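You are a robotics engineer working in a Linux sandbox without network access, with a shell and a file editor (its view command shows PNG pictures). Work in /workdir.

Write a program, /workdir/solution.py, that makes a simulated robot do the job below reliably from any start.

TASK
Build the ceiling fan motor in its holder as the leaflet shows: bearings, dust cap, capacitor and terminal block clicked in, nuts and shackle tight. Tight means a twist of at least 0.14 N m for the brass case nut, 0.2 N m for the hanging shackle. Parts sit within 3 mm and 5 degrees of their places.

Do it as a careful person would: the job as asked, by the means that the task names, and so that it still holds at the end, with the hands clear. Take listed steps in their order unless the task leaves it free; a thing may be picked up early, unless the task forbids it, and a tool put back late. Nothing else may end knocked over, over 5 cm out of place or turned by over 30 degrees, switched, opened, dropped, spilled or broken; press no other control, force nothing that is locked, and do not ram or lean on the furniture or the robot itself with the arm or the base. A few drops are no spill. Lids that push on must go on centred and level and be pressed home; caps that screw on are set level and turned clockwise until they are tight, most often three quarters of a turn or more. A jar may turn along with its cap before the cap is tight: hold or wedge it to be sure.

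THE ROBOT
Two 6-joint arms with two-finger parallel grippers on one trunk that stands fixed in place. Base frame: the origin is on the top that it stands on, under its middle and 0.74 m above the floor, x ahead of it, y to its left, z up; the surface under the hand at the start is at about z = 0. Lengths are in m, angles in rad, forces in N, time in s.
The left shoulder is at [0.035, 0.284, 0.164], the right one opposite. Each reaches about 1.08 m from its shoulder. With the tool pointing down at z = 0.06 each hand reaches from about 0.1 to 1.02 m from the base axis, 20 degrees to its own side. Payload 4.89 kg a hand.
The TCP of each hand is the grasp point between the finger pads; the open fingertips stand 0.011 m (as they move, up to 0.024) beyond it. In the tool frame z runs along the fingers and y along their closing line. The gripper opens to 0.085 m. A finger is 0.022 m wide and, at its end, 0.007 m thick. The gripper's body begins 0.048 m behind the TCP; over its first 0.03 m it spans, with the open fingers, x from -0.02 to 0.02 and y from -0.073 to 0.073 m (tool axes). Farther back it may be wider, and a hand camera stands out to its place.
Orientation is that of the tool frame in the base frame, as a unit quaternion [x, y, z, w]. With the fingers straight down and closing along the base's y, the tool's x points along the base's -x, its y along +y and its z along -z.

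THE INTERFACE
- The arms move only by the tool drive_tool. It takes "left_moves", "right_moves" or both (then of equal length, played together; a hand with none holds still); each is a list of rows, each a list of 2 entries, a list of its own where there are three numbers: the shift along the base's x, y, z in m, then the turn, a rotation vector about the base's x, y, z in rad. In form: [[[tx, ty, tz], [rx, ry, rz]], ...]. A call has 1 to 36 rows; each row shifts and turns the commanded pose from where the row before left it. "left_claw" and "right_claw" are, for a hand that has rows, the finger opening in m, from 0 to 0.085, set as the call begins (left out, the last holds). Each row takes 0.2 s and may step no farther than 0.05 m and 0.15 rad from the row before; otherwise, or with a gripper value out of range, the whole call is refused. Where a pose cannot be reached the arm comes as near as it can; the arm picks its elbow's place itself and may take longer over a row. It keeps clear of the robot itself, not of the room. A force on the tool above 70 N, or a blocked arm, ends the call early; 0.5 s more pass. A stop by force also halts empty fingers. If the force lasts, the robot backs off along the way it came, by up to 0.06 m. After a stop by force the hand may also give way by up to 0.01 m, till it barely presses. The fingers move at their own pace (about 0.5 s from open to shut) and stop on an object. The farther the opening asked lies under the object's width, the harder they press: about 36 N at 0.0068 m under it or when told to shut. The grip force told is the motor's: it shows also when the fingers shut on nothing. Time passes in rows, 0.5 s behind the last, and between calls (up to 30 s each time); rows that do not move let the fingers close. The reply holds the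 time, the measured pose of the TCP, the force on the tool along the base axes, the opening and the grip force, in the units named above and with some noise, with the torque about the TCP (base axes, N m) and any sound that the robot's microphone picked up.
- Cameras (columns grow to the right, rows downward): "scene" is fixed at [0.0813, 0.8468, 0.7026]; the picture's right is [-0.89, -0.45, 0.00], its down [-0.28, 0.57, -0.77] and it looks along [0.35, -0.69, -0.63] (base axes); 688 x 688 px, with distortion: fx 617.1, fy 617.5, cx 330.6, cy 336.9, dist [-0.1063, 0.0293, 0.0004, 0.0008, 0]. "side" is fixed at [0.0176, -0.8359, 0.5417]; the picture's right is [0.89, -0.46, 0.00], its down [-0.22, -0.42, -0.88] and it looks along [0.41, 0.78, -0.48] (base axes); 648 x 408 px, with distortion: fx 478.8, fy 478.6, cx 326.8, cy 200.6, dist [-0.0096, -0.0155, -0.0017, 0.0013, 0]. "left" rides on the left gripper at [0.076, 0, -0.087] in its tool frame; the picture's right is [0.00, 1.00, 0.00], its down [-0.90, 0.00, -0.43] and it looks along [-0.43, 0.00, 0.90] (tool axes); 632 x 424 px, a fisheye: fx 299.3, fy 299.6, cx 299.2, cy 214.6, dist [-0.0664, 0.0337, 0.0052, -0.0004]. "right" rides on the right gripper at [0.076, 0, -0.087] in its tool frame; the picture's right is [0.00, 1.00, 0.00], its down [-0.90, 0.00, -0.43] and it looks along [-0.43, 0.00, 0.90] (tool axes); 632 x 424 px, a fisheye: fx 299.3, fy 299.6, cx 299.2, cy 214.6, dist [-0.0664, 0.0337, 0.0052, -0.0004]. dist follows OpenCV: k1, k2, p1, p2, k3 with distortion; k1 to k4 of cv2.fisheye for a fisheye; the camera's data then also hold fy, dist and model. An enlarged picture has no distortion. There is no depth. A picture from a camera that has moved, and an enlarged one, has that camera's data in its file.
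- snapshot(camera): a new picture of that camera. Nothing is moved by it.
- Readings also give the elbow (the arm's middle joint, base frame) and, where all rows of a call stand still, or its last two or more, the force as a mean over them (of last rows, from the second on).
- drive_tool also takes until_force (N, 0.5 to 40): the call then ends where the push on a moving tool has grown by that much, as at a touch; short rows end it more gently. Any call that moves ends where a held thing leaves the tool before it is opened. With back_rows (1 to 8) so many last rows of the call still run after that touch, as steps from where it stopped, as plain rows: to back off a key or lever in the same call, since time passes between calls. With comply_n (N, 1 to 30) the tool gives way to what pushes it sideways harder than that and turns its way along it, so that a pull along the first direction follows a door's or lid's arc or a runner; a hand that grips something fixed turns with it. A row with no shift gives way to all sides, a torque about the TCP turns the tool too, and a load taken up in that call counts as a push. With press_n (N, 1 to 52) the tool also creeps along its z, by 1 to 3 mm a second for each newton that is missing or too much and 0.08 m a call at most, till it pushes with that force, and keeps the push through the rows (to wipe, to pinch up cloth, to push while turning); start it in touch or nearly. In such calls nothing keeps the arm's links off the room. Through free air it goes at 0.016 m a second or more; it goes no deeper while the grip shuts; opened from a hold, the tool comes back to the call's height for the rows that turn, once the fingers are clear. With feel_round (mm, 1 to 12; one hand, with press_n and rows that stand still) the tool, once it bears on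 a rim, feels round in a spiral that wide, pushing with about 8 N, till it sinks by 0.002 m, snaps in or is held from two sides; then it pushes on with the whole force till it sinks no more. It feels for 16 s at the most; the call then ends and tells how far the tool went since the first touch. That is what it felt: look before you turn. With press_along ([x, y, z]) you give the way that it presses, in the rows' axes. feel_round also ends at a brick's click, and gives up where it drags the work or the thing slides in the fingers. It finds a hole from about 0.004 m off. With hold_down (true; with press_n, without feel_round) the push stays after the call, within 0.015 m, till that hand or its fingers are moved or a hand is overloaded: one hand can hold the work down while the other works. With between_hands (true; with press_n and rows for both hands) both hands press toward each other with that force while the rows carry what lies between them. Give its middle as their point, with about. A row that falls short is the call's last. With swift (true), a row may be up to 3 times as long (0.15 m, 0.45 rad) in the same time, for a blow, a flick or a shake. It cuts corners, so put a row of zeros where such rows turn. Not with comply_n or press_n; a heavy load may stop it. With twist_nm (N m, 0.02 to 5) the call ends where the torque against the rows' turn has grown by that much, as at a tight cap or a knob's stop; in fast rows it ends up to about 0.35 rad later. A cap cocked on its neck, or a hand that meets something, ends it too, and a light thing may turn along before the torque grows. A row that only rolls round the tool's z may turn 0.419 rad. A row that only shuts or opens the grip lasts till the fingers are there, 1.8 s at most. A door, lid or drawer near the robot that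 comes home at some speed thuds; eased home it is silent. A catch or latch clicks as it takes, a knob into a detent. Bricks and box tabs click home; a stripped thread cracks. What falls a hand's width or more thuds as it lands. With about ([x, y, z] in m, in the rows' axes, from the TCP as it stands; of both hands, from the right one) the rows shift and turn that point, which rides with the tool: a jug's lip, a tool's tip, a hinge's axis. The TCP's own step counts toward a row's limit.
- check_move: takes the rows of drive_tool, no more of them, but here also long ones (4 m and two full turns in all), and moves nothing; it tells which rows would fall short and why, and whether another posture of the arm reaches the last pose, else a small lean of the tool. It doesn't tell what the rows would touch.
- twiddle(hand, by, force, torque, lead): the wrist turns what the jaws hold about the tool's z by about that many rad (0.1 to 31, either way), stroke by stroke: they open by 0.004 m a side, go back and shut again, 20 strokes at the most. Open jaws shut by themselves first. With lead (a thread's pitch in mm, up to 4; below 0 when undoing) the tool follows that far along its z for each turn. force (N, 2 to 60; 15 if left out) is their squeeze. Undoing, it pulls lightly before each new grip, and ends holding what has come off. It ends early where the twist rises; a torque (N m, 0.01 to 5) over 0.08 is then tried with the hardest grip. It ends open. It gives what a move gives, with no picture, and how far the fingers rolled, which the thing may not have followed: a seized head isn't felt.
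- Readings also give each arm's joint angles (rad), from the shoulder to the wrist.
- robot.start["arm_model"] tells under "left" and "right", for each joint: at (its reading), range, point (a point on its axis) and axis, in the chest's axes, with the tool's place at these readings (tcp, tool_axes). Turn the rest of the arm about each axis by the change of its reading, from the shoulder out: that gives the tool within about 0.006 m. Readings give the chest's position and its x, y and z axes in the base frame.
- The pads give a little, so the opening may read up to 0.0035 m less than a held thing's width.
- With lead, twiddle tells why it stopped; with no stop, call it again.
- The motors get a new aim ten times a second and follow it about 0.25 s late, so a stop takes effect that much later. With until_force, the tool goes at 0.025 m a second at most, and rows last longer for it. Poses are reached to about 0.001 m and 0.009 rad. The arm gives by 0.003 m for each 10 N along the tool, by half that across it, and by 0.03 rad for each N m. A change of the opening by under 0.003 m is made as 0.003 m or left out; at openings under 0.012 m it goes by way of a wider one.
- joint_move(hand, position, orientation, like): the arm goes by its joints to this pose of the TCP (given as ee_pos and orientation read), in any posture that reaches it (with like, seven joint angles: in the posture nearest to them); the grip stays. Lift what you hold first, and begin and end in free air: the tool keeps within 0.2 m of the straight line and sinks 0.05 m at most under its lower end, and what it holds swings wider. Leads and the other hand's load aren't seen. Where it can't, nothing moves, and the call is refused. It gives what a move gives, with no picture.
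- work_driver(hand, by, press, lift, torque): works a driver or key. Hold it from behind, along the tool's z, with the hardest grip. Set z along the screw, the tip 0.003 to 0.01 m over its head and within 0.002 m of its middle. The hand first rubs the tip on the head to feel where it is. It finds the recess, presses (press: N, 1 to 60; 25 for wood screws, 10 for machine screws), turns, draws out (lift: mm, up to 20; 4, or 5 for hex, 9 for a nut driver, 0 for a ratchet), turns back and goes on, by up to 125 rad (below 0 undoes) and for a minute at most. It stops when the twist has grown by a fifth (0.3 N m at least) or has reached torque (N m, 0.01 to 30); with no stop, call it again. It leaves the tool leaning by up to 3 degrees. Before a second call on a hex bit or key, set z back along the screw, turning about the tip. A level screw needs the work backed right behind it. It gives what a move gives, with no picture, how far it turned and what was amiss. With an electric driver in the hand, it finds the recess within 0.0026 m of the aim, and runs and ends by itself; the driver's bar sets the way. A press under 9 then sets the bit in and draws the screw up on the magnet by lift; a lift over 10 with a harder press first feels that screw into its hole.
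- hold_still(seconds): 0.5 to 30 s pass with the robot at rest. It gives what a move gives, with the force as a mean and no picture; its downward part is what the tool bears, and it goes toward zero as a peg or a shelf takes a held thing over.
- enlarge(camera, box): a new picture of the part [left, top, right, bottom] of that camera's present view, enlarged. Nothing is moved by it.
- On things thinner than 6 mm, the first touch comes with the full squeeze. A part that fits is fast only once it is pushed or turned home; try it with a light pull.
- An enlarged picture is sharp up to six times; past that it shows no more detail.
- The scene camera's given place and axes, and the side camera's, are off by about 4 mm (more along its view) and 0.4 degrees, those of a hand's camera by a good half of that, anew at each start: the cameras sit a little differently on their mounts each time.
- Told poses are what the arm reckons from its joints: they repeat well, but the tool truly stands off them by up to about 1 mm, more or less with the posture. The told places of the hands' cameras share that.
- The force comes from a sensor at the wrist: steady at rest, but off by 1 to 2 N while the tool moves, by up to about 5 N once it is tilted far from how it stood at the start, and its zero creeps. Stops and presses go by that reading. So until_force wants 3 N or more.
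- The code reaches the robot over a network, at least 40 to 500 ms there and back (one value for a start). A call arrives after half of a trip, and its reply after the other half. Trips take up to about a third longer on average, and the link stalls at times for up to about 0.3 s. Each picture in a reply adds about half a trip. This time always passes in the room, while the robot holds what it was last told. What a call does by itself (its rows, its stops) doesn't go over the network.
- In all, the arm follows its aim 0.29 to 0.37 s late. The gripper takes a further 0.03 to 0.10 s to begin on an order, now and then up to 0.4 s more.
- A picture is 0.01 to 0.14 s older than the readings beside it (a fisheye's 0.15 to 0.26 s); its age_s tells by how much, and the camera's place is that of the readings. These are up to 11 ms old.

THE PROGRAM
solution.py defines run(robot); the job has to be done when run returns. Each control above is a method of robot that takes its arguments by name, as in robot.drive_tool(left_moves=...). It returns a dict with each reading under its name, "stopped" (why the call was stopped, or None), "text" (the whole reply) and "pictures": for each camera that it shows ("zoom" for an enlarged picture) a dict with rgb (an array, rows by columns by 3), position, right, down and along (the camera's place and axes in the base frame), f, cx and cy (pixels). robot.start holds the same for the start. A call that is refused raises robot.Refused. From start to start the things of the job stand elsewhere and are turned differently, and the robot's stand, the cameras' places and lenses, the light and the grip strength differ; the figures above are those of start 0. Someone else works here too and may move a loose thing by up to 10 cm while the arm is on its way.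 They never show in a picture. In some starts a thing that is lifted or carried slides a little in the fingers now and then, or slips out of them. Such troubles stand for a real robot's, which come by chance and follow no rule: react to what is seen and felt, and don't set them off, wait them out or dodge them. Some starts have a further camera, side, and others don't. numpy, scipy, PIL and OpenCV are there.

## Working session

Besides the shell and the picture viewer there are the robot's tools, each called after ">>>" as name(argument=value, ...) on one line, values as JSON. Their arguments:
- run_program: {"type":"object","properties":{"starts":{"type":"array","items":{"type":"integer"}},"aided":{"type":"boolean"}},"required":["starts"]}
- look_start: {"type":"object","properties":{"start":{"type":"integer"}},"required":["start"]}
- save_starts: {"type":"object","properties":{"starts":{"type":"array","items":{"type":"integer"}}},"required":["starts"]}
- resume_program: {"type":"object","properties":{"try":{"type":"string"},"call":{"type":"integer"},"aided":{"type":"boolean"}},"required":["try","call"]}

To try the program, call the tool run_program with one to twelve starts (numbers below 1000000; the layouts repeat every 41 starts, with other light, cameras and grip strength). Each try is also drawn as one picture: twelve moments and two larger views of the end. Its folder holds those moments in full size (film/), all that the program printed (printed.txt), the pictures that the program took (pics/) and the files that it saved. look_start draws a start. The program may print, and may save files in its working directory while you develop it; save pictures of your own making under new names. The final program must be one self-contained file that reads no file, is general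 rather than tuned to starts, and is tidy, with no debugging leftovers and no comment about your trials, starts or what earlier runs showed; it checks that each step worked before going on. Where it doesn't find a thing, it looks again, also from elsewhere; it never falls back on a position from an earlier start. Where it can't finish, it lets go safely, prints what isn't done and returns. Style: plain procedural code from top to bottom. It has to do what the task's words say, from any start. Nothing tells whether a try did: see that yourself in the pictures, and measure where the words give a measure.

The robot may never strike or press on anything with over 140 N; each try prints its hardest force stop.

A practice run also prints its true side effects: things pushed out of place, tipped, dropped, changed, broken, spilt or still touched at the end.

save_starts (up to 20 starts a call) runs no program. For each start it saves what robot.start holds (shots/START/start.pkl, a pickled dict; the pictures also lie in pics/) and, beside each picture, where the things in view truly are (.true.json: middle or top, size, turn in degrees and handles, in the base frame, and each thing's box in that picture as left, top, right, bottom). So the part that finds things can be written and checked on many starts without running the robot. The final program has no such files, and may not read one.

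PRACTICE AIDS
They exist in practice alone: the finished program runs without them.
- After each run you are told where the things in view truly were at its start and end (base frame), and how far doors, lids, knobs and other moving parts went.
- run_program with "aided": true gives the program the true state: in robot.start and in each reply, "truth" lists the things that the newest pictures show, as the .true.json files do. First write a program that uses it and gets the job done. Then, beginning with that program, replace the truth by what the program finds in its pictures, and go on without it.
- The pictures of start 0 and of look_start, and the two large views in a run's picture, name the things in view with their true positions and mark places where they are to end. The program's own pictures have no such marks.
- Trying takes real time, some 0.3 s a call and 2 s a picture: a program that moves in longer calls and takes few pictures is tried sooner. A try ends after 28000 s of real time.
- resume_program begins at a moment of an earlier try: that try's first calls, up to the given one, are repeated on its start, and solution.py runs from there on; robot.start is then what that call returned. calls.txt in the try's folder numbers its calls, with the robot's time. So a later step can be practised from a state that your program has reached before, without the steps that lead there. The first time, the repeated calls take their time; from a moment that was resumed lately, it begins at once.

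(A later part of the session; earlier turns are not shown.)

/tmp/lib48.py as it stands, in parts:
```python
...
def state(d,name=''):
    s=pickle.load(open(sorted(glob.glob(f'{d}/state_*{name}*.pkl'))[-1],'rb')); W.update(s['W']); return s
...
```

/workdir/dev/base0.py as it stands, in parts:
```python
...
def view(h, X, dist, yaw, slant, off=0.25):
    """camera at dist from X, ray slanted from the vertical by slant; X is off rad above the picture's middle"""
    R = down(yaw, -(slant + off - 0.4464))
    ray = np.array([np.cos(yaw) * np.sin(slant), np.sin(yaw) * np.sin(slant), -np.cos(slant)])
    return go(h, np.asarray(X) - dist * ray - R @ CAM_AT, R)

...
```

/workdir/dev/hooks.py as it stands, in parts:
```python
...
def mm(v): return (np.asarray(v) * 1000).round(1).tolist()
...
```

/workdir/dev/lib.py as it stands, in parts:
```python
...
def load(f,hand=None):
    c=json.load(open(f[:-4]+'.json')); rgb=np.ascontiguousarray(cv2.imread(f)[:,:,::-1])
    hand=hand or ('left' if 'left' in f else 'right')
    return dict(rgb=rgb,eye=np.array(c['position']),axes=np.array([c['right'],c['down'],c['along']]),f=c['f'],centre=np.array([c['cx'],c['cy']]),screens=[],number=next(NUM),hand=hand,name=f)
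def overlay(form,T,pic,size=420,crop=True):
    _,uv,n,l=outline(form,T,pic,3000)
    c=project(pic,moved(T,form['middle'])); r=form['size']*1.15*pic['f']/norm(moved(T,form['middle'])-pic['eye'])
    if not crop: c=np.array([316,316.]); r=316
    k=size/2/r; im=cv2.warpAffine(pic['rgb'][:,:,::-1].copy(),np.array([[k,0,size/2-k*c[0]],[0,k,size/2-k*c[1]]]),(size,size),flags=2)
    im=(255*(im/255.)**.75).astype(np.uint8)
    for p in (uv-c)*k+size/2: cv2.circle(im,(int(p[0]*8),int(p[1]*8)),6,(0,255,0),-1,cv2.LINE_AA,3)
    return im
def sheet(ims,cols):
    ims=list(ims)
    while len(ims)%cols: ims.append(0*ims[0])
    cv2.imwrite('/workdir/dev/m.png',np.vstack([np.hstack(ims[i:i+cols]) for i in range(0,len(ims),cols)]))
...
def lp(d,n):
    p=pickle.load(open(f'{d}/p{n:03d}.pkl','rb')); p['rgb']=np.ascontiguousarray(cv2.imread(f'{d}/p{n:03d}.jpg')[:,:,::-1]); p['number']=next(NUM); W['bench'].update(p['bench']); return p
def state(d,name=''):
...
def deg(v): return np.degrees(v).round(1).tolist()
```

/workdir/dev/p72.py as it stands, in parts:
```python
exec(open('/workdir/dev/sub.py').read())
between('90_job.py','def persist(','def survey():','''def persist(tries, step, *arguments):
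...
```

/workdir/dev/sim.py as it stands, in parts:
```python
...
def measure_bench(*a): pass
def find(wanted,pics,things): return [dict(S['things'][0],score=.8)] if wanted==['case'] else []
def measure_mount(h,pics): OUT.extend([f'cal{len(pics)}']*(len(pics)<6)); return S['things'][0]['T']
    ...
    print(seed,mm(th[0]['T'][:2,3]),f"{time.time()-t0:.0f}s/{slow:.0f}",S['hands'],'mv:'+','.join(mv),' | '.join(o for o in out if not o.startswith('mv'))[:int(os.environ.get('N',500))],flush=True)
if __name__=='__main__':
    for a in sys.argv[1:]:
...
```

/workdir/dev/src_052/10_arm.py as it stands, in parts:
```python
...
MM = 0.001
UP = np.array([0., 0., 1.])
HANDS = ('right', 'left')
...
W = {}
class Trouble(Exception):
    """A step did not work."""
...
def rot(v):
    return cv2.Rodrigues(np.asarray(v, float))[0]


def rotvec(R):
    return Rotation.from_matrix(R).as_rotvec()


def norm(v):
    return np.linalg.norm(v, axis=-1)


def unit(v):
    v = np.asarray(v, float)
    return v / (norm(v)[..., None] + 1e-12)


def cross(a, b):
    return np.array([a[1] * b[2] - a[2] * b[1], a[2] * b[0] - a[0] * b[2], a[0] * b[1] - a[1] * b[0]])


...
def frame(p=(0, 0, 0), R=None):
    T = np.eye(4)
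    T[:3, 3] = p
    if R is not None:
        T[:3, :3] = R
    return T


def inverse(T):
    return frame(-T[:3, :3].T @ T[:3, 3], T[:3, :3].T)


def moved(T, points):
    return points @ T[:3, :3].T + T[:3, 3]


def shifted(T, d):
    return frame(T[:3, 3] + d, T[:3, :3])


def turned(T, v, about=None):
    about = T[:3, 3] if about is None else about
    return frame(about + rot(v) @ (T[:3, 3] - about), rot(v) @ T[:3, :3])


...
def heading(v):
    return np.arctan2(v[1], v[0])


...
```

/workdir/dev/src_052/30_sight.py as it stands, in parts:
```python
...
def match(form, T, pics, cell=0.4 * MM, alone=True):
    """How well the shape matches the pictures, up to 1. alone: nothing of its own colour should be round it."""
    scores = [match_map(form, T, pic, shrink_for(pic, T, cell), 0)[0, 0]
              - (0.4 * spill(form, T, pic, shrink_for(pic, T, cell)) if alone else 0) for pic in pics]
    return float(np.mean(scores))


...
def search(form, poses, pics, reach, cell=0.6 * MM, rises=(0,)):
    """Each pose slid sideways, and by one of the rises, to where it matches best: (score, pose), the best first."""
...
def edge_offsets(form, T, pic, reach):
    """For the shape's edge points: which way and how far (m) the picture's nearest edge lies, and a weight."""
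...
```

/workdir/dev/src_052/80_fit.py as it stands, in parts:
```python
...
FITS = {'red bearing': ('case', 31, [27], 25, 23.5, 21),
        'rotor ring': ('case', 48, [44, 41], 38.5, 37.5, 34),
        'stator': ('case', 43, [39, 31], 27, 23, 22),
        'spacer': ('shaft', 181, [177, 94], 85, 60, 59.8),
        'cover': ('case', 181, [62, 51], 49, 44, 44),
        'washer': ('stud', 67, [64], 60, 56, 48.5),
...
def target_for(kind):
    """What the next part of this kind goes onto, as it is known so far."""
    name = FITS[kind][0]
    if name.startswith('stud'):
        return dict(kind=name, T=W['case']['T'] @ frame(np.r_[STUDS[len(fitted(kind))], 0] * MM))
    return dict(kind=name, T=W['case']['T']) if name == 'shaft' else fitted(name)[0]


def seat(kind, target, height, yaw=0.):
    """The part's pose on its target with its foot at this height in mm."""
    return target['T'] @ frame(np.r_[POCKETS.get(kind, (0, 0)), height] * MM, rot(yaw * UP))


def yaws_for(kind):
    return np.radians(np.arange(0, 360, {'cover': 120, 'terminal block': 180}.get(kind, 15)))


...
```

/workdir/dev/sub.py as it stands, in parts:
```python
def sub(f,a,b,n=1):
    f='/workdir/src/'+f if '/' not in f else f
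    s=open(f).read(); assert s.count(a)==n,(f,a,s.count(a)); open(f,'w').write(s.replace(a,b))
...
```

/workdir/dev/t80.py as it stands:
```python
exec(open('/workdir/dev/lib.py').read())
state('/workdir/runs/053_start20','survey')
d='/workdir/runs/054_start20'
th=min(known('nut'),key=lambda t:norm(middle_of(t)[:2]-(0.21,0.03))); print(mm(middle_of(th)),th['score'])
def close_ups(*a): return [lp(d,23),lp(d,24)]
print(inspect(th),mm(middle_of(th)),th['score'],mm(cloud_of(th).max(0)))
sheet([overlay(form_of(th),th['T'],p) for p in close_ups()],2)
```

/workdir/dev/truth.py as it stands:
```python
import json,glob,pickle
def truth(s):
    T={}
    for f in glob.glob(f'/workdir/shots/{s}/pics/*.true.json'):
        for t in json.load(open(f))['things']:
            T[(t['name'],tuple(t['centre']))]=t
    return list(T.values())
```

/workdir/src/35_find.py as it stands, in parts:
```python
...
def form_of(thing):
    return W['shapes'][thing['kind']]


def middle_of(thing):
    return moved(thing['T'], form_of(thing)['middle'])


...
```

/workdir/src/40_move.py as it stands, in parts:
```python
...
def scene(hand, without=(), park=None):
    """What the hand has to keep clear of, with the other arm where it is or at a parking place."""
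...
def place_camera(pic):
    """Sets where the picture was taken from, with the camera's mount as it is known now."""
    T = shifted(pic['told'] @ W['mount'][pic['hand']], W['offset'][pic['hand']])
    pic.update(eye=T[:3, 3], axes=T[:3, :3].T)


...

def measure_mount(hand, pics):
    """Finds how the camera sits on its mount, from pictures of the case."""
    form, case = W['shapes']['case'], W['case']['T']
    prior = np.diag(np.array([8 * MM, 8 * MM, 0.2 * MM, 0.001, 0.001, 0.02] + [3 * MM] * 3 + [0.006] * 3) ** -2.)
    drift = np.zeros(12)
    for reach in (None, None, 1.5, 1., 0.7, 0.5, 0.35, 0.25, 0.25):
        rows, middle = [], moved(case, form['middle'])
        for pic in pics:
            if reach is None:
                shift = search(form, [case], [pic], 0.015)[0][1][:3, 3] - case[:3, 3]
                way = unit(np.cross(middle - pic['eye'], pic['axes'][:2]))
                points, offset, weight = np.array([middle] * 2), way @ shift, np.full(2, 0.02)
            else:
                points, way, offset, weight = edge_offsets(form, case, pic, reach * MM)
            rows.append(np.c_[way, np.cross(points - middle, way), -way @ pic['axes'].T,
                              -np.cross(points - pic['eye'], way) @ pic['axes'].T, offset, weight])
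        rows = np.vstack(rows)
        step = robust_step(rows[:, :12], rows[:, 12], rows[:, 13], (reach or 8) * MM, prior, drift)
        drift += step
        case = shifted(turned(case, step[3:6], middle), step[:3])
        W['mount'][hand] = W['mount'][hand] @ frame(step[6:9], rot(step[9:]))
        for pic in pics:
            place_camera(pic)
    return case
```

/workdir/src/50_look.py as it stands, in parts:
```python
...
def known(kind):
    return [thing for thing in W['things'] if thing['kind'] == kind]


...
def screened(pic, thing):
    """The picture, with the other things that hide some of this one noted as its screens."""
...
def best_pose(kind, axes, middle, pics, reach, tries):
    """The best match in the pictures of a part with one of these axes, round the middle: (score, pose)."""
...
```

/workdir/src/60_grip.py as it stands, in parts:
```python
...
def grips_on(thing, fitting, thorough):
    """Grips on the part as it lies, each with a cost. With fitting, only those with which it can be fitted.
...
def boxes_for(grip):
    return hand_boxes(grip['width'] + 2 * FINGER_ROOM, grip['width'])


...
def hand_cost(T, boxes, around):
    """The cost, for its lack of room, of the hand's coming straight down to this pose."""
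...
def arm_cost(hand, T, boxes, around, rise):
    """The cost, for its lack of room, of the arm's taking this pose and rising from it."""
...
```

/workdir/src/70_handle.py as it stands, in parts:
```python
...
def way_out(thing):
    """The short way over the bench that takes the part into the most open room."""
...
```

View /workdir/dev/m.png

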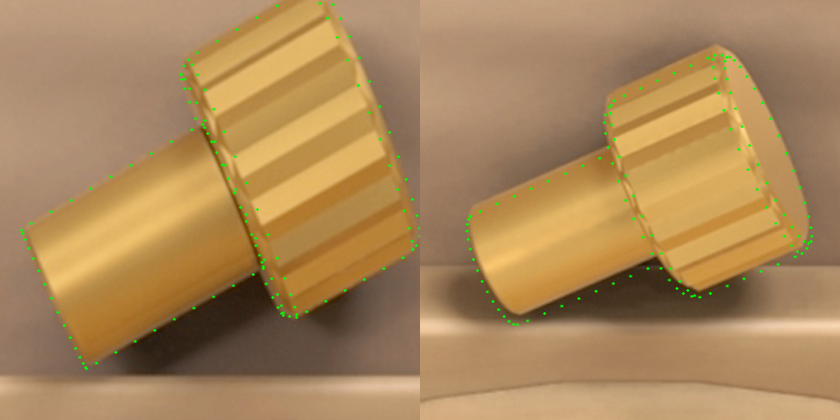

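```bash
cd /workdir && cat src/35_find.py | sed -n 57,112p; sed -n 150,228p src/30_sight.py
```

```text
def rest_axes(way, period, step=15):
    return [rot([0, 0, np.radians(yaw)]) @ rot(way) for yaw in range(0, period or 1, step)]


def supports(spot, things):
    """The heights at which something at about this spot could rest: on the bench or on one of the things."""
    tops = np.vstack([cloud_of(thing) for thing in things if thing['kind'] in FLAT_TOPPED] + [np.ones((1, 3))])
    tops = tops[norm(tops[:, :2] - spot[:2]) < 0.02]
    heights = set()
    for offset in ((0, 0), (0.009, 0), (-0.009, 0), (0, 0.009), (0, -0.009)):
        heights.add(round(tops[norm(tops[:, :2] - spot[:2] - offset) < 0.004, 2].max(initial=0.), 3))
    return sorted(heights)


def furniture():
    """Corner points of the robot's feet and trunk and, once the holder is known, of the leaflet."""
    ring = np.array([level(a) for a in np.arange(12) * np.pi / 6])
    solids = [np.vstack([ring * r + (x, y, 0), ring * r + (x, y, 0.2)])
              for x, y, r in ((0.06, -0.42, 0.078), (0.06, 0.42, 0.078), (0.01, 0, 0.06))]
    if 'case' in W:
        solids.append(W['case']['T'][:3, 3] + [(x, y, z) for x, z in ((LEAFLET_FOOT, 0), LEAFLET_TOP, (WALL, 0))
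                                               for y in (-LEAFLET_HALF, LEAFLET_HALF)])
    return solids


def cover_up(mask, pic, points, shrink):
    """Clears from the mask what the points' hull hides."""
    ahead = (points - pic['eye']) @ pic['axes'][2] > 0.02
    if ahead.sum() > 2:
        cv2.fillConvexPoly(mask, cv2.convexHull((project(pic, points[ahead]) / shrink).astype(np.int32)), 0)


def open_view(pic, things, small):
    """At a quarter of the picture's size: where it shows something other than furniture, the hand or a large thing."""
    mask = np.ones((len(pic['rgb']) // 4,) * 2, np.uint8)
    if small:
        wide = int(0.035 * pic['f'] / pic['eye'][2] / 4) * 2 + 1
        foreign = (layer(pic, 4, 'wood')[64:-64, 64:-64, 0] < 0.5).astype(np.uint8)
        mask -= cv2.morphologyEx(foreign, cv2.MORPH_OPEN, cv2.getStructuringElement(cv2.MORPH_ELLIPSE, (wide, wide)))
    for solid in furniture() + [faces.reshape(-1, 3) for faces in pic['screens']]:
        cover_up(mask, pic, solid, 4)
    for thing in things:
        if form_of(thing)['size'] > 0.04 and thing['kind'] not in ('tray', 'holder'):
            solid = np.ones_like(mask)
            for face in (project(pic, moved(thing['T'], form_of(thing)['faces'])) / 4).astype(np.int32):
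                cv2.fillConvexPoly(solid, face, 0)
            mask *= cv2.erode(solid, np.ones((3, 3)))
    return mask


def past_tape(spot):
    """How far the spot lies on the neighbour's side of the tape."""
    return spot[1] - W['case']['T'][1, 3] - BENCH_SIDES[1]


def within_reach(kind, spot, past=0.015):


def match(form, T, pics, cell=0.4 * MM, alone=True):
    """How well the shape matches the pictures, up to 1. alone: nothing of its own colour should be round it."""
    scores = [match_map(form, T, pic, shrink_for(pic, T, cell), 0)[0, 0]
              - (0.4 * spill(form, T, pic, shrink_for(pic, T, cell)) if alone else 0) for pic in pics]
    return float(np.mean(scores))


def evidence(form, T, pic):
    """The match, beyond what chance gives, weighted by how much of the picture the outline runs through."""
    cells = np.round(outline(form, T, pic, 9000)[1] / shrink_for(pic, T, 2 * MM))
    return (match(form, T, [pic]) - 0.2) * len(np.unique(cells, axis=0))


def search(form, poses, pics, reach, cell=0.6 * MM, rises=(0,)):
    """Each pose slid sideways, and by one of the rises, to where it matches best: (score, pose), the best first."""
    middle = np.mean([moved(T, form['middle']) for T in poses], 0)
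    across = np.arange(-int(reach / cell), int(reach / cell) + 1) * cell
    shifts = np.stack(np.meshgrid(across, across, rises), -1).reshape(-1, 3)
    maps = []
    for pic in pics:
        shrink = shrink_for(pic, frame(middle), cell)
        uv = np.clip(np.round((project(pic, middle + shifts) - project(pic, middle)) / shrink), -62, 62).astype(int)
        maps.append((pic, shrink, np.abs(uv).max(), uv + np.abs(uv).max()))
    found = []
    for T in poses:
        score = np.mean([match_map(form, T, pic, shrink, cells)[uv[:, 1], uv[:, 0]] for pic, shrink, cells, uv in maps], 0)
        found.append((float(score.max()), shifted(T, shifts[score.argmax()])))
    return sorted(found, key=lambda item: -item[0])


def edge_offsets(form, T, pic, reach):
    """For the shape's edge points: which way and how far (m) the picture's nearest edge lies, and a weight."""
    points, uv, n, length = outline(form, T, pic)
    if len(points) < 20:
        return np.zeros((0, 3)), np.zeros((0, 3)), np.zeros(0), np.zeros(0)
    scale = pic['f'] / np.median((points - pic['eye']) @ pic['axes'][2])
    sigma = max(reach * scale, 1.)
    step = max(0.5, sigma / 5)
    blur = round(max(0.7, step), 1)
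    d = np.arange(-14, 15) * step
    profile = 0
    for side in (-2, 0, 2):
        at = (uv[:, None] + d[:, None] * n[:, None] + side * n[:, None, ::-1] * [1, -1]).astype(np.float32)
        profile = profile + cv2.remap(layer(pic, blur, 'soft'), at, None, cv2.INTER_LINEAR, borderMode=cv2.BORDER_REPLICATE)
    slope = norm(profile[:, 2:] - profile[:, :-2]) / (6 * step) * max(blur, 1)
    before, here, after, d = slope[:, :-2], slope[:, 1:-1], slope[:, 2:], d[2:-2]
    merit = (here >= before) * (here > after) * here ** 2 / (here ** 2 + 0.06) * np.exp(-0.5 * (d / sigma) ** 2)
    i, j = np.arange(len(points)), merit.argmax(1)
    offset = d[j] + step * 0.5 * (after - before)[i, j] / np.maximum((2 * here - before - after)[i, j], 1e-6)
    v = (points - pic['eye']) @ pic['axes'].T
    way = np.c_[n, -(n * v[:, :2]).sum(1) / v[:, 2]] @ pic['axes']
    return points, way, np.clip(offset, d[0], d[-1]) * v[:, 2] / pic['f'], merit[i, j] * length / length.sum()


def robust_step(J, offset, weight, reach, prior, drift):
    """The least squares step that moves edges by their offsets, held back by a prior, with outliers faded out."""
    step = np.zeros(J.shape[1])
    for _ in range(4):
        w = weight / (1 + ((offset - J @ step) / (0.5 * reach)) ** 2) * 40 / (0.15 * MM) ** 2
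        step = np.linalg.solve(J.T @ (J * w[:, None]) + prior, J.T @ (w * offset) - prior @ drift)
    return step


def fit(form, T, pics, slack, axes=np.eye(3), reaches=(1.2, 0.8, 0.5, 0.35, 0.25)):
    """The pose near T that puts the shape's edges on those of the pictures.

    slack: how far it may be from T, in mm along and degrees about the three axes."""
    both = np.kron(np.eye(2), axes)
    prior = both @ np.diag((np.array(slack) * np.repeat([MM, np.pi / 180], 3)) ** -2.) @ both.T
    drift = np.zeros(6)
    for reach in reaches:
        middle = moved(T, form['middle'])
        points, way, offset, weight = map(np.concatenate, zip(*[edge_offsets(form, T, p, reach * MM) for p in pics]))
        step = robust_step(np.c_[way, np.cross(points - middle, way)], offset, weight, reach * MM, prior, drift)
        T = shifted(turned(T, step[3:], middle), step[:3])
        drift += step
    return T
```

```bash
cd /workdir && cat >> dev/t80.py <<'E'
state('/workdir/runs/053_start20','survey')
th=min(known('nut'),key=lambda t:norm(middle_of(t)[:2]-(0.21,0.03)))
pics=[screened(p,th) for p in close_ups()]
print([len(p['screens']) for p in pics],[p['call'] for p in pics],[mm(p['eye']) for p in pics])
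for z in range(-2,14,2):
    T=shifted(th['T'],(0,0,z*MM)); T=search(form_of(th),[T],pics,0.004,0.3*MM)[0][1]
    print(z,[round(match(form_of(th),T,[p],alone=False),2) for p in pics],mm(moved(T,form_of(th)['middle'])))
s,T=best_pose('nut',[th['T'][:3,:3]],middle_of(th),pics,0.01,2); print(s,mm(moved(T,form_of(th)['middle'])))
E
python3 dev/t80.py; sed -n 1,47p src/30_sight.py
```

```text
[210.2, 30.5, 9.7] 0.7298867106437683
True [210.2, 30.1, 19.8] 0.7648615837097168 [221.4, 46.5, 29.6]
[1, 1] [54, 56] [[228.3, 31.1, 232.9], [110.1, 31.2, 207.7]]
-2 [0.61, 0.27] [209.3, 29.9, 7.7]
0 [0.62, 0.37] [209.9, 29.6, 9.7]
2 [0.61, 0.45] [210.2, 29.6, 11.7]
4 [0.63, 0.54] [210.2, 29.6, 13.7]
6 [0.55, 0.66] [210.8, 30.2, 15.7]
8 [0.73, 0.75] [210.2, 30.2, 17.7]
10 [0.73, 0.72] [209.9, 29.9, 19.7]
12 [0.62, 0.61] [210.2, 30.5, 21.7]
0.7648615837097168 [210.2, 30.1, 18.3]


# ---------------------------------------------------------------- pictures and matching shapes to them

def project(pic, points):
    v = (points - pic['eye']) @ pic['axes'].T
    return v[..., :2] / v[..., 2:] * pic['f'] + pic['centre']


def ray_at(pic, uv):
    return unit(np.r_[(np.asarray(uv) - pic['centre']) / pic['f'], 1] @ pic['axes'])


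def on_level(pic, uv, z):
    ray = ray_at(pic, uv)
    return pic['eye'] + ray * (z - pic['eye'][2]) / ray[2]


def in_view(pic, points, border=4):
    uv = project(pic, points)
    ahead = (points - pic['eye']) @ pic['axes'][2] > 0.02
    return ahead & (uv.min(-1) > border) & (uv.max(-1) < len(pic['rgb']) - 1 - border)


def hidden(eye, points, faces):
    """Which points lie behind one of the faces, seen from the eye."""
    corners = (faces - eye).astype(np.float32)
    normals = np.cross(corners[:, 2] - corners[:, 0], corners[:, 3] - corners[:, 1])
    front = (normals * corners[:, 0]).sum(1) < 0
    corners, normals = corners[front], normals[front]
    rays = ((points - eye) * (1 - 0.0006 / norm(points - eye))[:, None]).astype(np.float32)
    hit = rays @ normals.T < (normals * corners[:, 0]).sum(1)
    for i in range(4):
        hit &= rays @ np.cross(corners[:, i], corners[:, i - 1] - corners[:, i]).T >= 0
    return hit.any(1)


def seen(form, T, pic, points):
    """Which of a shape's points (in its own frame) the picture shows."""
    world = moved(T, points)
    good = in_view(pic, world)
    good[good] = ~hidden(moved(inverse(T), pic['eye']), points[good], form['faces'])
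    for screen in pic['screens']:
        good[good] = ~hidden(pic['eye'], world[good], screen)
    return good
```

```bash
cd /workdir && cat > dev/t81.py <<'E'
exec(open('/workdir/dev/lib.py').read())
state('/workdir/runs/053_start20','0280_rec')
th=min(known('nut'),key=lambda t:norm(middle_of(t)[:2]-(0.21,0.03)))
P=[lp('/workdir/runs/053_start20',91),lp('/workdir/runs/053_start20',92),lp('/workdir/runs/054_start20',23),lp('/workdir/runs/054_start20',24)]
for p in P: print(p['hand'],mm(p['eye']),mm(p['eye']-p['told'][:3,3]),round(p['f']),p['centre'],p['rgb'].shape,mm(p['tool'][:3,3]))
sheet([overlay(form_of(th),th['T'],p,330) for p in P],4)
for d in ('053','054'):
  for n in (15,19,22):
    p=pickle.load(open(f'/workdir/runs/{d}_start20/p{n:03d}.pkl','rb')); print(d,n,p['call'],p['hand'],mm(p['eye']),mm(p['eye']-p['told'][:3,3]),deg(rotvec(p['axes'].T@p['told'][:3,:3].T)))
E
python3 dev/t81.py
```

```text
right [218.2, 45.7, 215.1] [0.7, 1.5, -5.8] 1287 [ 316.9 1114.3] (632, 632, 3) [256.2, 110.3, 134.0]
right [159.5, -55.9, 189.0] [0.7, 1.5, -5.8] 1830 [323.6 191.5] (632, 632, 3) [197.4, 8.5, 107.7]
right [228.3, 31.1, 232.9] [2.0, 0.7, 2.5] 1292 [ 311.5 1110.9] (632, 632, 3) [302.9, 30.9, 143.5]
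right [110.1, 31.2, 207.7] [2.0, 0.7, 2.5] 1835 [317.1 223.6] (632, 632, 3) [184.7, 31.0, 118.3]
053 15 37 left [220.8, 78.8, 410.6] [0.0, -1.8, 0.2] [0.2, -0.1, -0.1]
053 19 46 right [218.6, -139.0, 404.3] [-0.3, 1.0, -5.7] [-0.1, 0.0, 0.1]
053 22 52 right [269.0, -368.2, 404.6] [-0.4, 1.1, -5.7] [-0.1, 0.0, 0.1]
054 15 37 left [220.8, 80.1, 409.5] [-0.1, -1.2, 0.0] [0.1, -0.1, 0.0]
054 19 46 right [222.4, -139.7, 411.6] [2.8, 0.7, 1.9] [-0.1, 0.2, 0.0]
054 22 52 right [271.3, -369.1, 411.4] [2.8, 0.7, 2.0] [-0.1, 0.2, 0.0]
```

View /workdir/dev/m.png

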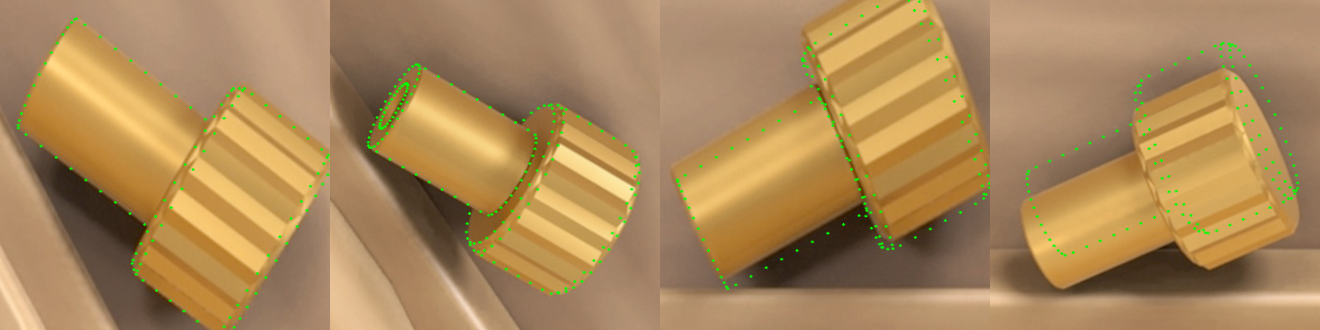

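```bash
cd /workdir && cat > dev/cal.py <<'E'
exec(open('/workdir/dev/lib.py').read())
def calpics(d):
    ps=[]
    for n in range(1,20):
        p=pickle.load(open(f'{d}/p{n:03d}.pkl','rb'))
        if norm(p['eye']-p['told'][:3,3])>1e-6: break
        ps.append(n)
    out={}
    for n in ps:
        p=lp(d,n); out.setdefault(p['hand'],[]).append(p)
    return out
def prep(d,hand,P=None):
    ps=(P or calpics(d))[hand]; wide=[p for p in ps if p['eye'][2]>0.36]; pics=[p for p in ps if p['eye'][2]<0.36]
    W['mount']={h:np.eye(4) for h in HANDS}; W['offset']={h:np.zeros(3) for h in HANDS}; W.pop('case',None); W['things']=[]
    measure_bench(hand,wide[-1:])
    t=find(['case'],wide[-1:],[])[0]
    W['case']=dict(t,T=frame(t['T'][:3,3]*(1,1,0),rot(heading(t['T'][:3,0])*UP)))
    return pics
def report(hand,pics,case):
    M=W['mount'][hand]
    return f"case {mm(case[:3,3])} mount {mm(M[:3,3])} {deg(rotvec(M[:3,:3]))} match {[round(match(SH['case'],case,[p],alone=False),2) for p in pics]}"
if __name__=='__main__':
  for d in ('053_start20','054_start20'):
    pics=prep('/workdir/runs/'+d,'right'); print(d,len(pics),mm(W['case']['T'][:3,3]))
    _rs=robust_step
    def robust_step(J,o,w,reach,prior,drift):
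        s=_rs(J,o,w,reach,prior,drift); print('   ',mm(reach),mm((drift+s)[:3]),mm((drift+s)[6:9]),deg((drift+s)[9:])); return s
    case=measure_mount('right',pics); robust_step=_rs; print(report('right',pics,case))
E
python3 dev/cal.py
```

```text
053_start20 6 [312.9, 32.1, 0.0]
    8.0 [1.2, -2.5, 0.0] [0.3, -0.1, 0.7] [0.0, 0.1, 0.0]
    8.0 [0.6, -2.2, -0.0] [-0.3, 1.1, -0.1] [0.3, 0.2, -0.1]
    1.5 [0.7, -2.2, 0.0] [0.1, 0.4, 2.6] [0.3, 0.1, -0.1]
    1.0 [0.7, -2.2, 0.0] [0.4, -0.7, 4.6] [0.2, 0.0, -0.1]
    0.7 [0.7, -2.2, 0.0] [0.6, -1.6, 5.5] [0.0, -0.0, -0.2]
    0.5 [0.7, -2.2, 0.0] [0.7, -1.6, 5.6] [0.0, -0.1, -0.2]
    0.4 [0.7, -2.2, 0.0] [0.7, -1.6, 5.6] [0.0, -0.1, -0.1]
    0.2 [0.7, -2.2, 0.0] [0.7, -1.6, 5.6] [0.0, -0.1, -0.1]
    0.2 [0.7, -2.2, 0.0] [0.7, -1.6, 5.6] [0.0, -0.1, -0.1]
case [313.6, 29.8, 0.0] mount [0.7, -1.6, 5.6] [0.0, -0.1, -0.1] match [0.77, 0.78, 0.8, 0.8, 0.8, 0.8]
054_start20 6 [313.0, 32.0, 0.0]
    8.0 [0.8, -1.5, -0.0] [2.0, 0.1, -3.7] [0.1, -0.3, -0.3]
    8.0 [0.7, -1.1, 0.1] [1.3, -8.8, 9.4] [-1.2, -0.1, -0.1]
    1.5 [0.6, -1.5, 0.0] [1.3, -6.5, 8.1] [-0.8, -0.1, -0.2]
    1.0 [0.5, -1.7, 0.0] [1.3, -4.8, 7.2] [-0.5, -0.1, -0.2]
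    0.7 [0.5, -1.8, 0.0] [1.2, -3.4, 6.5] [-0.3, -0.2, -0.2]
    0.5 [0.5, -2.0, 0.0] [1.0, -2.1, 5.8] [-0.1, -0.1, -0.2]
    0.4 [0.5, -2.1, 0.0] [0.9, -1.8, 5.6] [-0.0, -0.1, -0.2]
    0.2 [0.5, -2.1, 0.0] [1.0, -1.7, 5.6] [0.0, -0.1, -0.2]
    0.2 [0.5, -2.1, 0.0] [1.0, -1.6, 5.6] [0.0, -0.1, -0.2]
case [313.5, 29.9, 0.0] mount [0.9, -1.7, 5.5] [0.0, -0.1, -0.2] match [0.79, 0.79, 0.79, 0.79, 0.79, 0.8]
```

```bash
cd /workdir && cat > /tmp/e2.py <<'E'
exec(open('/workdir/dev/sub.py').read())
s=open('/workdir/src/40_move.py').read()
i=s.index('def measure_mount(')
s=s[:i]+'''def set_mount(hand, mount, pics):
    W['mount'][hand] = mount
    for pic in pics:
        place_camera(pic)


def fit_mount(hand, mount, pics):
    """Fits how the camera sits on its mount, from a first guess on, to pictures of the case: (match, mount, case)."""
    form, case = W['shapes']['case'], W['case']['T']
    prior = np.diag(np.array([8 * MM, 8 * MM, 0.2 * MM, 0.001, 0.001, 0.02] + [3 * MM] * 3 + [0.006] * 3) ** -2.)
    drift = np.r_[np.zeros(6), mount[:3, 3], np.zeros(3)]
    set_mount(hand, mount, pics)
    for reach in (None, 1.5, 1., 0.7, 0.5, 0.35, 0.25, 0.25):
        rows, middle = [], moved(case, form['middle'])
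        for pic in pics:
            if reach is None:
                shift = search(form, [case], [pic], 0.015)[0][1][:3, 3] - case[:3, 3]
                way = unit(np.cross(middle - pic['eye'], pic['axes'][:2]))
                points, offset, weight = np.array([middle] * 2), way @ shift, np.full(2, 0.02)
            else:
                points, way, offset, weight = edge_offsets(form, case, pic, reach * MM)
            rows.append(np.c_[way, np.cross(points - middle, way), -way @ pic['axes'].T,
                              -np.cross(points - pic['eye'], way) @ pic['axes'].T, offset, weight])
        rows, free = np.vstack(rows), np.arange(12) if reach else [0, 1, 6, 7]
        step = np.zeros(12)
        step[free] = robust_step(rows[:, free], rows[:, 12], rows[:, 13], (reach or 8) * MM, prior[free][:, free], drift[free])
        drift += step
        case = shifted(turned(case, step[3:6], middle), step[:3])
        set_mount(hand, W['mount'][hand] @ frame(step[6:9], rot(step[9:])), pics)
    return match(form, case, pics, alone=False), W['mount'][hand], case


def measure_mount(hand, pics):
    """Finds how the camera sits on its mount, trying several depths along its view. Gives the pose of the case."""
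    fits = [fit_mount(hand, frame(depth * MM * UP), pics) for depth in (-9, -6, -3, 0, 3, 6, 9)]
    score, mount, case = max(fits, key=lambda item: item[0])
    log('mount', hand, [round(item[0], 2) for item in fits], mm(mount[:3, 3]), deg(rotvec(mount[:3, :3])))
    if score < 0.55:
        raise Trouble(f'the {hand} camera does not make out the case')
    set_mount(hand, mount, pics)
    return case
'''
open('/workdir/src/40_move.py','w').write(s)
E
python3 /tmp/e2.py; cat > dev/cal2.py <<'E'
exec(open('/workdir/dev/cal.py').read().split("if __name__")[0])
def log(*a): LOG[:]=a
LOG=[]
rng=np.random.default_rng(int(sys.argv[1]))
for d in sys.argv[2:]:
    P=calpics('/workdir/runs/'+d)
    try: ref=dict(pickle.load(open(sorted(glob.glob(f'/workdir/runs/{d}/state_*'))[0],'rb'))['W']['mount'])
    except IndexError: ref=dict(pickle.load(open(sorted(glob.glob(f'/workdir/runs/053_start20/state_*'))[0],'rb'))['W']['mount'])
    for hand in HANDS:
        E=np.eye(4)
        if int(sys.argv[1]):
            E=frame(rng.normal(0,1,3)*(3,3,5)*MM,rot(rng.normal(0,0.005,3)))   # the mount to be found
            for p in P[hand]:
                p['told']=p['told']@ref[hand]@inverse(E); p['eye']=p['told'][:3,3]; p['axes']=p['told'][:3,:3].T
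        else: E=ref[hand]
        pics=prep(None,hand,P); t=time.time(); case=measure_mount(hand,pics); D=inverse(E)@W['mount'][hand]
        print(d,hand[0],len(pics),LOG[2],'true',mm(E[:3,3]),'err',mm(D[:3,3]),deg(rotvec(D[:3,:3])),f'{time.time()-t:.0f}s',flush=True)
E
cat /tmp/sim1.txt | grep -v "^A step" | tail -n +17 | cut -c1-250; (python3 dev/cal2.py 0 054_start20 053_start2{0,1,2,3,4,5,6,7,8,9} 053_start3{0,1} > /tmp/c0.txt &) ; python3 dev/cal2.py 1 054_start20 053_start2{0,1,2,3,4,5,6,7,8,9} 053_start3{0,1} > /tmp/c1.txt; sleep 5; cat /tmp/c0.txt /tmp/c1.txt
```

```text
113 [365.0, 180.0] 41s/6 rrrllrrrrlrrlllrrrl mv:spa,nut,sha 
114 [315.0, -220.0] 38s/6 llrrrrrrlrrrrlrrrrr mv:red,nut,cap,sha 
115 [365.0, -220.0] 36s/6 rrrrrrrrlrrrrrrrrrr mv:nut,sle,sha 
054_start20 r 6 [0.48, 0.48, 0.53, 0.79, 0.79, 0.79, 0.79] true [0.7, -1.6, 5.6] err [0.3, 0.1, -0.0] [0.0, -0.1, -0.1] 9s
054_start20 l 6 [0.51, 0.78, 0.78, 0.78, 0.78, 0.78, 0.47] true [-1.4, 0.8, -0.1] err [0.7, -0.0, 0.2] [-0.0, -0.1, -0.1] 9s
053_start20 r 6 [0.47, 0.49, 0.54, 0.79, 0.79, 0.79, 0.79] true [0.7, -1.6, 5.6] err [0.0, -0.0, 0.0] [-0.0, -0.0, 0.0] 9s
053_start20 l 6 [0.51, 0.77, 0.78, 0.78, 0.78, 0.64, 0.47] true [-1.4, 0.8, -0.1] err [0.0, 0.0, 0.0] [0.0, -0.0, 0.0] 10s
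053_start21 r 6 [0.53, 0.79, 0.79, 0.79, 0.79, 0.54, 0.49] true [-0.7, -0.4, -0.6] err [0.0, 0.0, 0.0] [0.0, -0.0, 0.0] 9s
053_start21 l 6 [0.45, 0.74, 0.74, 0.74, 0.74, 0.74, 0.44] true [-1.1, -2.4, 0.3] err [-0.0, -0.0, -0.0] [-0.0, 0.0, 0.0] 9s
053_start22 r 6 [0.53, 0.81, 0.81, 0.81, 0.81, 0.49, 0.48] true [1.1, 0.0, -2.0] err [0.0, 0.0, 0.0] [0.0, -0.0, -0.0] 8s
053_start22 l 6 [0.41, 0.46, 0.75, 0.75, 0.75, 0.75, 0.63] true [0.4, 2.3, 2.6] err [-0.0, -0.0, 0.0] [-0.0, 0.0, 0.0] 9s
053_start23 r 6 [0.51, 0.57, 0.82, 0.82, 0.82, 0.82, 0.49] true [0.3, 1.1, 1.0] err [0.0, -0.0, 0.0] [-0.0, -0.0, -0.0] 9s
053_start23 l 6 [0.45, 0.52, 0.76, 0.76, 0.76, 0.76, 0.54] true [-1.0, 0.9, 2.0] err [-0.0, 0.0, 0.0] [0.0, 0.0, -0.0] 10s
053_start24 r 6 [0.8, 0.8, 0.8, 0.8, 0.55, 0.49, 0.47] true [-1.9, 1.3, -4.2] err [-0.0, 0.0, -0.0] [0.0, 0.0, -0.0] 10s
053_start24 l 6 [0.47, 0.71, 0.71, 0.71, 0.71, 0.46, 0.46] true [0.7, -0.9, -1.3] err [-0.1, 0.0, -0.0] [0.0, 0.0, 0.0] 10s
053_start25 r 6 [0.42, 0.45, 0.55, 0.78, 0.78, 0.78, 0.78] true [-0.7, 2.6, 4.0] err [0.0, -0.0, 0.0] [-0.0, -0.0, 0.0] 10s
053_start25 l 6 [0.37, 0.55, 0.7, 0.7, 0.7, 0.7, 0.41] true [1.2, -4.1, 1.5] err [-0.0, -0.0, 0.0] [-0.0, 0.0, -0.0] 10s
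053_start26 r 6 [0.78, 0.78, 0.78, 0.78, 0.62, 0.48, 0.48] true [1.7, 1.4, -3.5] err [-0.0, -0.0, 0.0] [-0.0, 0.0, 0.0] 10s
053_start26 l 6 [0.41, 0.52, 0.74, 0.74, 0.74, 0.74, 0.45] true [-0.9, 0.4, 0.9] err [-0.0, -0.0, 0.0] [-0.0, -0.0, 0.0] 9s
053_start27 r 6 [0.51, 0.8, 0.8, 0.8, 0.8, 0.58, 0.48] true [-0.0, -0.1, -1.0] err [0.0, 0.0, 0.0] [0.0, -0.0, -0.0] 10s
053_start27 l 6 [0.43, 0.74, 0.74, 0.74, 0.74, 0.74, 0.42] true [0.1, 1.1, 0.5] err [-0.0, -0.0, 0.0] [-0.0, 0.0, -0.0] 10s
053_start28 r 6 [0.52, 0.78, 0.78, 0.78, 0.78, 0.58, 0.49] true [-2.0, -1.7, -0.6] err [0.0, 0.0, 0.0] [-0.0, -0.0, -0.0] 10s
053_start28 l 6 [0.54, 0.73, 0.73, 0.73, 0.73, 0.45, 0.43] true [0.4, -1.5, -2.3] err [0.0, 0.0, 0.0] [0.0, -0.0, -0.0] 9s
053_start29 r 6 [0.79, 0.79, 0.79, 0.79, 0.79, 0.79, 0.46] true [0.6, 2.1, -0.8] err [0.0, -0.0, 0.0] [-0.0, -0.0, 0.0] 10s
053_start29 l 6 [0.72, 0.72, 0.72, 0.72, 0.72, 0.42, 0.39] true [2.0, 3.7, -3.9] err [0.0, 0.0, 0.0] [0.0, 0.0, -0.0] 10s
053_start30 r 6 [0.79, 0.79, 0.79, 0.79, 0.58, 0.47, 0.46] true [-1.6, -1.8, -3.3] err [0.0, -0.0, 0.0] [-0.0, -0.0, 0.0] 10s
053_start30 l 6 [0.34, 0.35, 0.39, 0.48, 0.7, 0.7, 0.7] true [2.7, 1.2, 7.2] err [0.0, -0.0, -0.0] [-0.0, -0.0, -0.0] 10s
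053_start31 r 6 [0.59, 0.8, 0.8, 0.8, 0.8, 0.58, 0.49] true [0.0, -0.2, -0.3] err [-0.0, 0.0, -0.0] [0.0, 0.0, -0.0] 9s
053_start31 l 6 [0.45, 0.72, 0.72, 0.72, 0.72, 0.72, 0.44] true [0.9, -0.9, 0.7] err [-0.0, 0.0, 0.0] [0.0, 0.0, 0.0] 9s
054_start20 r 6 [0.5, 0.62, 0.79, 0.79, 0.79, 0.79, 0.52] true [1.0, 2.5, 1.7] err [0.2, 0.1, -0.0] [0.0, -0.0, -0.2] 10s
054_start20 l 6 [0.47, 0.63, 0.77, 0.78, 0.78, 0.78, 0.59] true [-1.6, 1.7, 1.8] err [0.5, -0.0, 0.2] [-0.0, -0.1, -0.2] 9s
053_start20 r 6 [0.79, 0.79, 0.79, 0.79, 0.79, 0.52, 0.49] true [-2.2, -0.5, -2.4] err [0.1, -0.0, 0.0] [-0.0, -0.0, 0.0] 9s
053_start20 l 6 [0.47, 0.6, 0.78, 0.78, 0.78, 0.78, 0.47] true [-2.3, -0.8, 0.0] err [0.1, 0.1, 0.1] [0.0, -0.0, -0.1] 9s
053_start21 r 6 [0.54, 0.79, 0.79, 0.79, 0.79, 0.52, 0.49] true [-8.1, -5.7, -0.9] err [0.2, 0.0, -0.0] [0.0, -0.1, 0.1] 10s
053_start21 l 6 [0.74, 0.74, 0.74, 0.74, 0.58, 0.44, 0.41] true [6.4, -3.3, -1.9] err [-0.3, -0.0, 0.0] [-0.0, 0.1, -0.2] 11s
053_start22 r 6 [0.48, 0.81, 0.81, 0.81, 0.81, 0.73, 0.49] true [-1.5, -4.9, 0.8] err [-0.1, 0.0, -0.0] [-0.0, 0.0, -0.1] 10s
053_start22 l 6 [0.51, 0.75, 0.75, 0.75, 0.75, 0.67, 0.45] true [-0.2, -2.8, -0.5] err [0.0, 0.0, 0.0] [0.0, -0.0, 0.0] 10s
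053_start23 r 6 [0.49, 0.7, 0.82, 0.82, 0.82, 0.82, 0.51] true [1.8, 2.7, 1.6] err [0.3, 0.0, 0.0] [-0.0, -0.1, 0.2] 10s
053_start23 l 6 [0.42, 0.45, 0.56, 0.76, 0.76, 0.76, 0.76] true [2.6, -3.2, 4.6] err [-0.1, 0.0, -0.0] [0.0, 0.0, -0.1] 9s
053_start24 r 6 [0.8, 0.8, 0.8, 0.8, 0.63, 0.5, 0.48] true [0.2, 0.8, -4.9] err [0.0, 0.0, 0.0] [0.0, -0.0, 0.0] 10s
053_start24 l 6 [0.71, 0.71, 0.71, 0.47, 0.45, 0.43, 0.39] true [0.7, 2.3, -8.2] err [0.3, -0.0, 0.0] [-0.0, -0.1, 0.2] 10s
053_start25 r 6 [0.45, 0.55, 0.78, 0.78, 0.78, 0.78, 0.47] true [-2.4, 2.3, 1.3] err [0.5, -0.0, 0.0] [-0.0, -0.2, 0.4] 10s
053_start25 l 6 [0.37, 0.39, 0.7, 0.7, 0.7, 0.7, 0.7] true [-0.3, -1.3, 3.9] err [0.3, 0.0, 0.0] [0.0, -0.1, 0.2] 10s
053_start26 r 6 [0.78, 0.78, 0.78, 0.78, 0.6, 0.48, 0.48] true [2.7, 2.0, -3.2] err [-0.0, -0.0, 0.0] [-0.0, 0.0, -0.0] 9s
053_start26 l 6 [0.47, 0.74, 0.74, 0.74, 0.74, 0.45, 0.42] true [2.6, 0.8, -0.5] err [0.9, -0.0, 0.0] [0.0, -0.3, 0.6] 9s
053_start27 r 6 [0.8, 0.8, 0.8, 0.58, 0.48, 0.48, 0.42] true [-0.4, 0.1, -7.1] err [-0.4, -0.0, 0.0] [0.0, 0.1, -0.3] 9s
053_start27 l 6 [0.39, 0.4, 0.47, 0.71, 0.74, 0.74, 0.74] true [-0.4, 2.0, 6.1] err [0.3, 0.0, -0.0] [-0.0, -0.1, 0.3] 9s
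053_start28 r 6 [0.78, 0.78, 0.78, 0.78, 0.61, 0.48, 0.47] true [5.3, -0.3, -3.4] err [-0.4, -0.0, 0.0] [-0.0, 0.1, -0.2] 9s
053_start28 l 6 [0.73, 0.73, 0.73, 0.73, 0.68, 0.42, 0.42] true [0.1, 0.0, -3.6] err [-0.3, -0.0, 0.0] [-0.0, 0.1, -0.2] 9s
053_start29 r 6 [0.79, 0.49, 0.46, 0.44, 0.42, 0.39, 0.37] true [4.6, -4.6, -12.3] err [0.6, 0.0, 0.0] [0.0, -0.2, 0.4] 10s
053_start29 l 6 [0.72, 0.72, 0.72, 0.72, 0.44, 0.4, 0.4] true [-3.8, 1.8, -4.2] err [-0.2, 0.0, -0.0] [0.0, 0.1, -0.2] 10s
053_start30 r 6 [0.49, 0.79, 0.79, 0.79, 0.79, 0.78, 0.47] true [-1.2, 0.8, -0.9] err [0.3, 0.0, -0.0] [0.0, -0.1, 0.2] 9s
053_start30 l 6 [0.7, 0.7, 0.7, 0.48, 0.39, 0.38, 0.35] true [0.0, -3.4, -5.5] err [0.0, -0.0, 0.0] [-0.0, -0.0, 0.0] 9s
053_start31 r 6 [0.57, 0.8, 0.8, 0.8, 0.8, 0.52, 0.49] true [1.5, -1.3, -1.1] err [0.4, 0.0, -0.0] [0.0, -0.1, 0.3] 10s
053_start31 l 6 [0.72, 0.72, 0.72, 0.72, 0.45, 0.44, 0.41] true [2.5, -1.8, -5.3] err [-0.7, 0.0, 0.0] [0.0, 0.2, -0.5] 8s
```

```bash
cd /workdir && cat /tmp/sim1.txt | grep -v "^A step" | tail -n +20 | cut -c1-250; ls /tmp/stuck_{18,24,112,106}_*; cat > dev/t82.py <<'E'
exec(open('/workdir/dev/lib.py').read())
def log(*a): print(*a)
for seed in sys.argv[1:]:
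    s=pickle.load(open(sorted(glob.glob(f'/tmp/stuck_{seed}_*.pkl'),key=os.path.getmtime)[-1],'rb')); W.update(s['W']); kind=s['S']['part']
    th=min([t for t in known(kind) if t.get('loose')],key=lambda t:t.get('chosen',0))
    print(seed,kind,mm(middle_of(th)),np.round(th['T'][:3,2],2),'case',mm(W['case']['T'][:3,3]),'way',mm(way_out(th)))
    print([(t['kind'],mm(middle_of(t))) for t in W['things'] if norm(middle_of(t)-middle_of(th))<0.14 and t.get('loose') or t['kind'] in('tray','stand')])
E
python3 dev/t82.py 18 24 112 106
```

```text
116 [315.0, 130.0] 53s/10 lllrlrrrrllrrlrrllr mv:red,nut,cap,sha 
117 [315.0, -270.0] 7s/0  mv: !survey:the left hand cannot get round the case | FATAL the left hand cannot get round the case
118 [365.0, -270.0] 63s/10 rrrrrrrrlrrrrrrrrrr mv:red,nut,ter,sha 
119 [365.0, -270.0] 69s/12 rrrrrrrrlrrrrrrrrrr mv:nut,can,cap,sha 
120 [365.0, -270.0] 73s/16 rrrrrrrrlrrrrrrrrrr mv:nut,nut,can,cap,sha DRAG ('nut', np.float64(1.93), 'right')
/tmp/stuck_106_12.pkl
/tmp/stuck_106_19.pkl
/tmp/stuck_106_26.pkl
/tmp/stuck_112_10.pkl
/tmp/stuck_112_12.pkl
/tmp/stuck_112_3.pkl
/tmp/stuck_112_8.pkl
/tmp/stuck_18_11.pkl
/tmp/stuck_18_12.pkl
/tmp/stuck_18_13.pkl
/tmp/stuck_18_14.pkl
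/tmp/stuck_18_16.pkl
/tmp/stuck_18_4.pkl
/tmp/stuck_18_5.pkl
/tmp/stuck_18_7.pkl
/tmp/stuck_18_8.pkl
/tmp/stuck_18_9.pkl
/tmp/stuck_24_1.pkl
/tmp/stuck_24_4.pkl
/tmp/stuck_24_5.pkl
/tmp/stuck_24_6.pkl
/tmp/stuck_24_7.pkl
/tmp/stuck_24_9.pkl
18 nut [566.4, 207.7, 9.8] [-0.47 -0.88  0.  ] case [365.0, -20.0, 0.0] way [9.1, 33.8, 0.0]
[('tray', [455.3, -348.7, 10.5]), ('stand', [444.5, -197.4, 6.8]), ('nut', [566.4, 207.7, 9.8])]
24 nut [550.0, -241.8, 14.0] [-0.  0. -1.] case [315.0, -20.0, 0.0] way [-0.0, -35.0, 0.0]
[('tray', [382.4, -367.0, 11.5]), ('sleeve', [426.4, -258.9, 13.5]), ('nut', [550.0, -241.8, 14.0]), ('stand', [391.7, -206.3, 8.0])]
112 nut [638.9, 409.7, 9.8] [-0.06  1.    0.  ] case [315.0, 180.0, 0.0] way [-9.1, 33.8, 0.0]
[('tray', [383.2, -153.9, 10.6]), ('nut', [638.9, 409.7, 9.8]), ('stand', [393.6, -2.6, 8.0])]
106 terminal block [575.0, 115.0, 8.6] [-0.  0.  1.] case [365.0, -270.0, 0.0] way [24.7, -24.7, 0.0]
[('tray', [430.6, -591.0, 10.1]), ('terminal block', [575.0, 115.0, 8.6]), ('shackle', [483.8, 28.5, 13.3]), ('stand', [397.2, -447.0, 8.0])]
```

```bash
cd /workdir && cat > dev/t83.py <<'E'
exec(open('/workdir/dev/lib.py').read())
def log(*a): print(*a)
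s=pickle.load(open('/tmp/stuck_106_12.pkl','rb')); W.update(s['W']); kind=s['S']['part']
th=known(kind)[0]; target=target_for(kind); print(mm(middle_of(th)),deg(heading(th['T'][:3,0])),deg(heading(target['T'][:3,0])),[mm(a) for a in W['awkward']])
for hand in HANDS:
  around=scene(hand,[th],1)
  for g in grips_on(th,True,False):
    b=boxes_for(g); out=[]
    for yaw in yaws_for(kind):
        T=seat(kind,target,FITS[kind][4],yaw)@g['G']; h=hand_cost(T,b,around)
        if h<np.inf: out.append((int(round(np.degrees(heading(T[:3,0])))),round(float(h),2),round(float(arm_cost(hand,T,b,around,0.09)),2)))
    T=g['T']@g['G']
    if out: print(hand,g['lean'],mm(g['width']),out,'pick',round(float(hand_cost(T,b,around)),2),round(float(arm_cost(hand,T,b,around,0.03)),2))
E
python3 dev/t83.py | head -50;  cat /tmp/sim1.txt | grep -v "^A step" | tail -n 4 | cut -c1-250
```

```text
[305.0, 25.0, 8.6] -120.0 30.9 [[354.9, -164.1, 8.6], [354.9, -164.1, 8.6], [380.0, -95.0, 8.6], [380.0, -35.0, 8.6], [440.0, -65.0, 8.6], [365.0, 25.0, 8.6]]
right -40 30.0 [(-149, 0.6, inf)] pick 0.15 0.0
right -30 30.0 [(-149, 0.58, inf)] pick 0.15 0.0
right 30 30.0 [(31, 0.58, inf)] pick 0.15 0.0
right 40 30.0 [(31, 0.6, inf)] pick 0.15 0.0
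right -40 30.0 [(-149, 0.6, inf)] pick 0.15 inf
right -30 30.0 [(-149, 0.58, inf)] pick 0.15 inf
right 30 30.0 [(31, 0.58, inf)] pick 0.15 0.5
right 40 30.0 [(31, 0.6, inf)] pick 0.15 0.5
left -40 30.0 [(-149, 0.6, inf)] pick 0.15 0.0
left -30 30.0 [(-149, 0.58, inf)] pick 0.15 0.0
left 30 30.0 [(31, 0.58, inf)] pick 0.15 0.0
left 40 30.0 [(31, 0.6, inf)] pick 0.15 0.0
left -40 30.0 [(-149, 0.6, inf)] pick 0.15 0.0
left -30 30.0 [(-149, 0.58, inf)] pick 0.15 0.0
left 30 30.0 [(31, 0.58, inf)] pick 0.15 0.0
left 40 30.0 [(31, 0.6, inf)] pick 0.15 0.0
118 [365.0, -270.0] 63s/10 rrrrrrrrlrrrrrrrrrr mv:red,nut,ter,sha 
119 [365.0, -270.0] 69s/12 rrrrrrrrlrrrrrrrrrr mv:nut,can,cap,sha 
120 [365.0, -270.0] 73s/16 rrrrrrrrlrrrrrrrrrr mv:nut,nut,can,cap,sha DRAG ('nut', np.float64(1.93), 'right')
121 [365.0, -170.0] 37s/3 rrrrrrrrrrrlrrrrrrr mv:red,nut,cap,sha 
```

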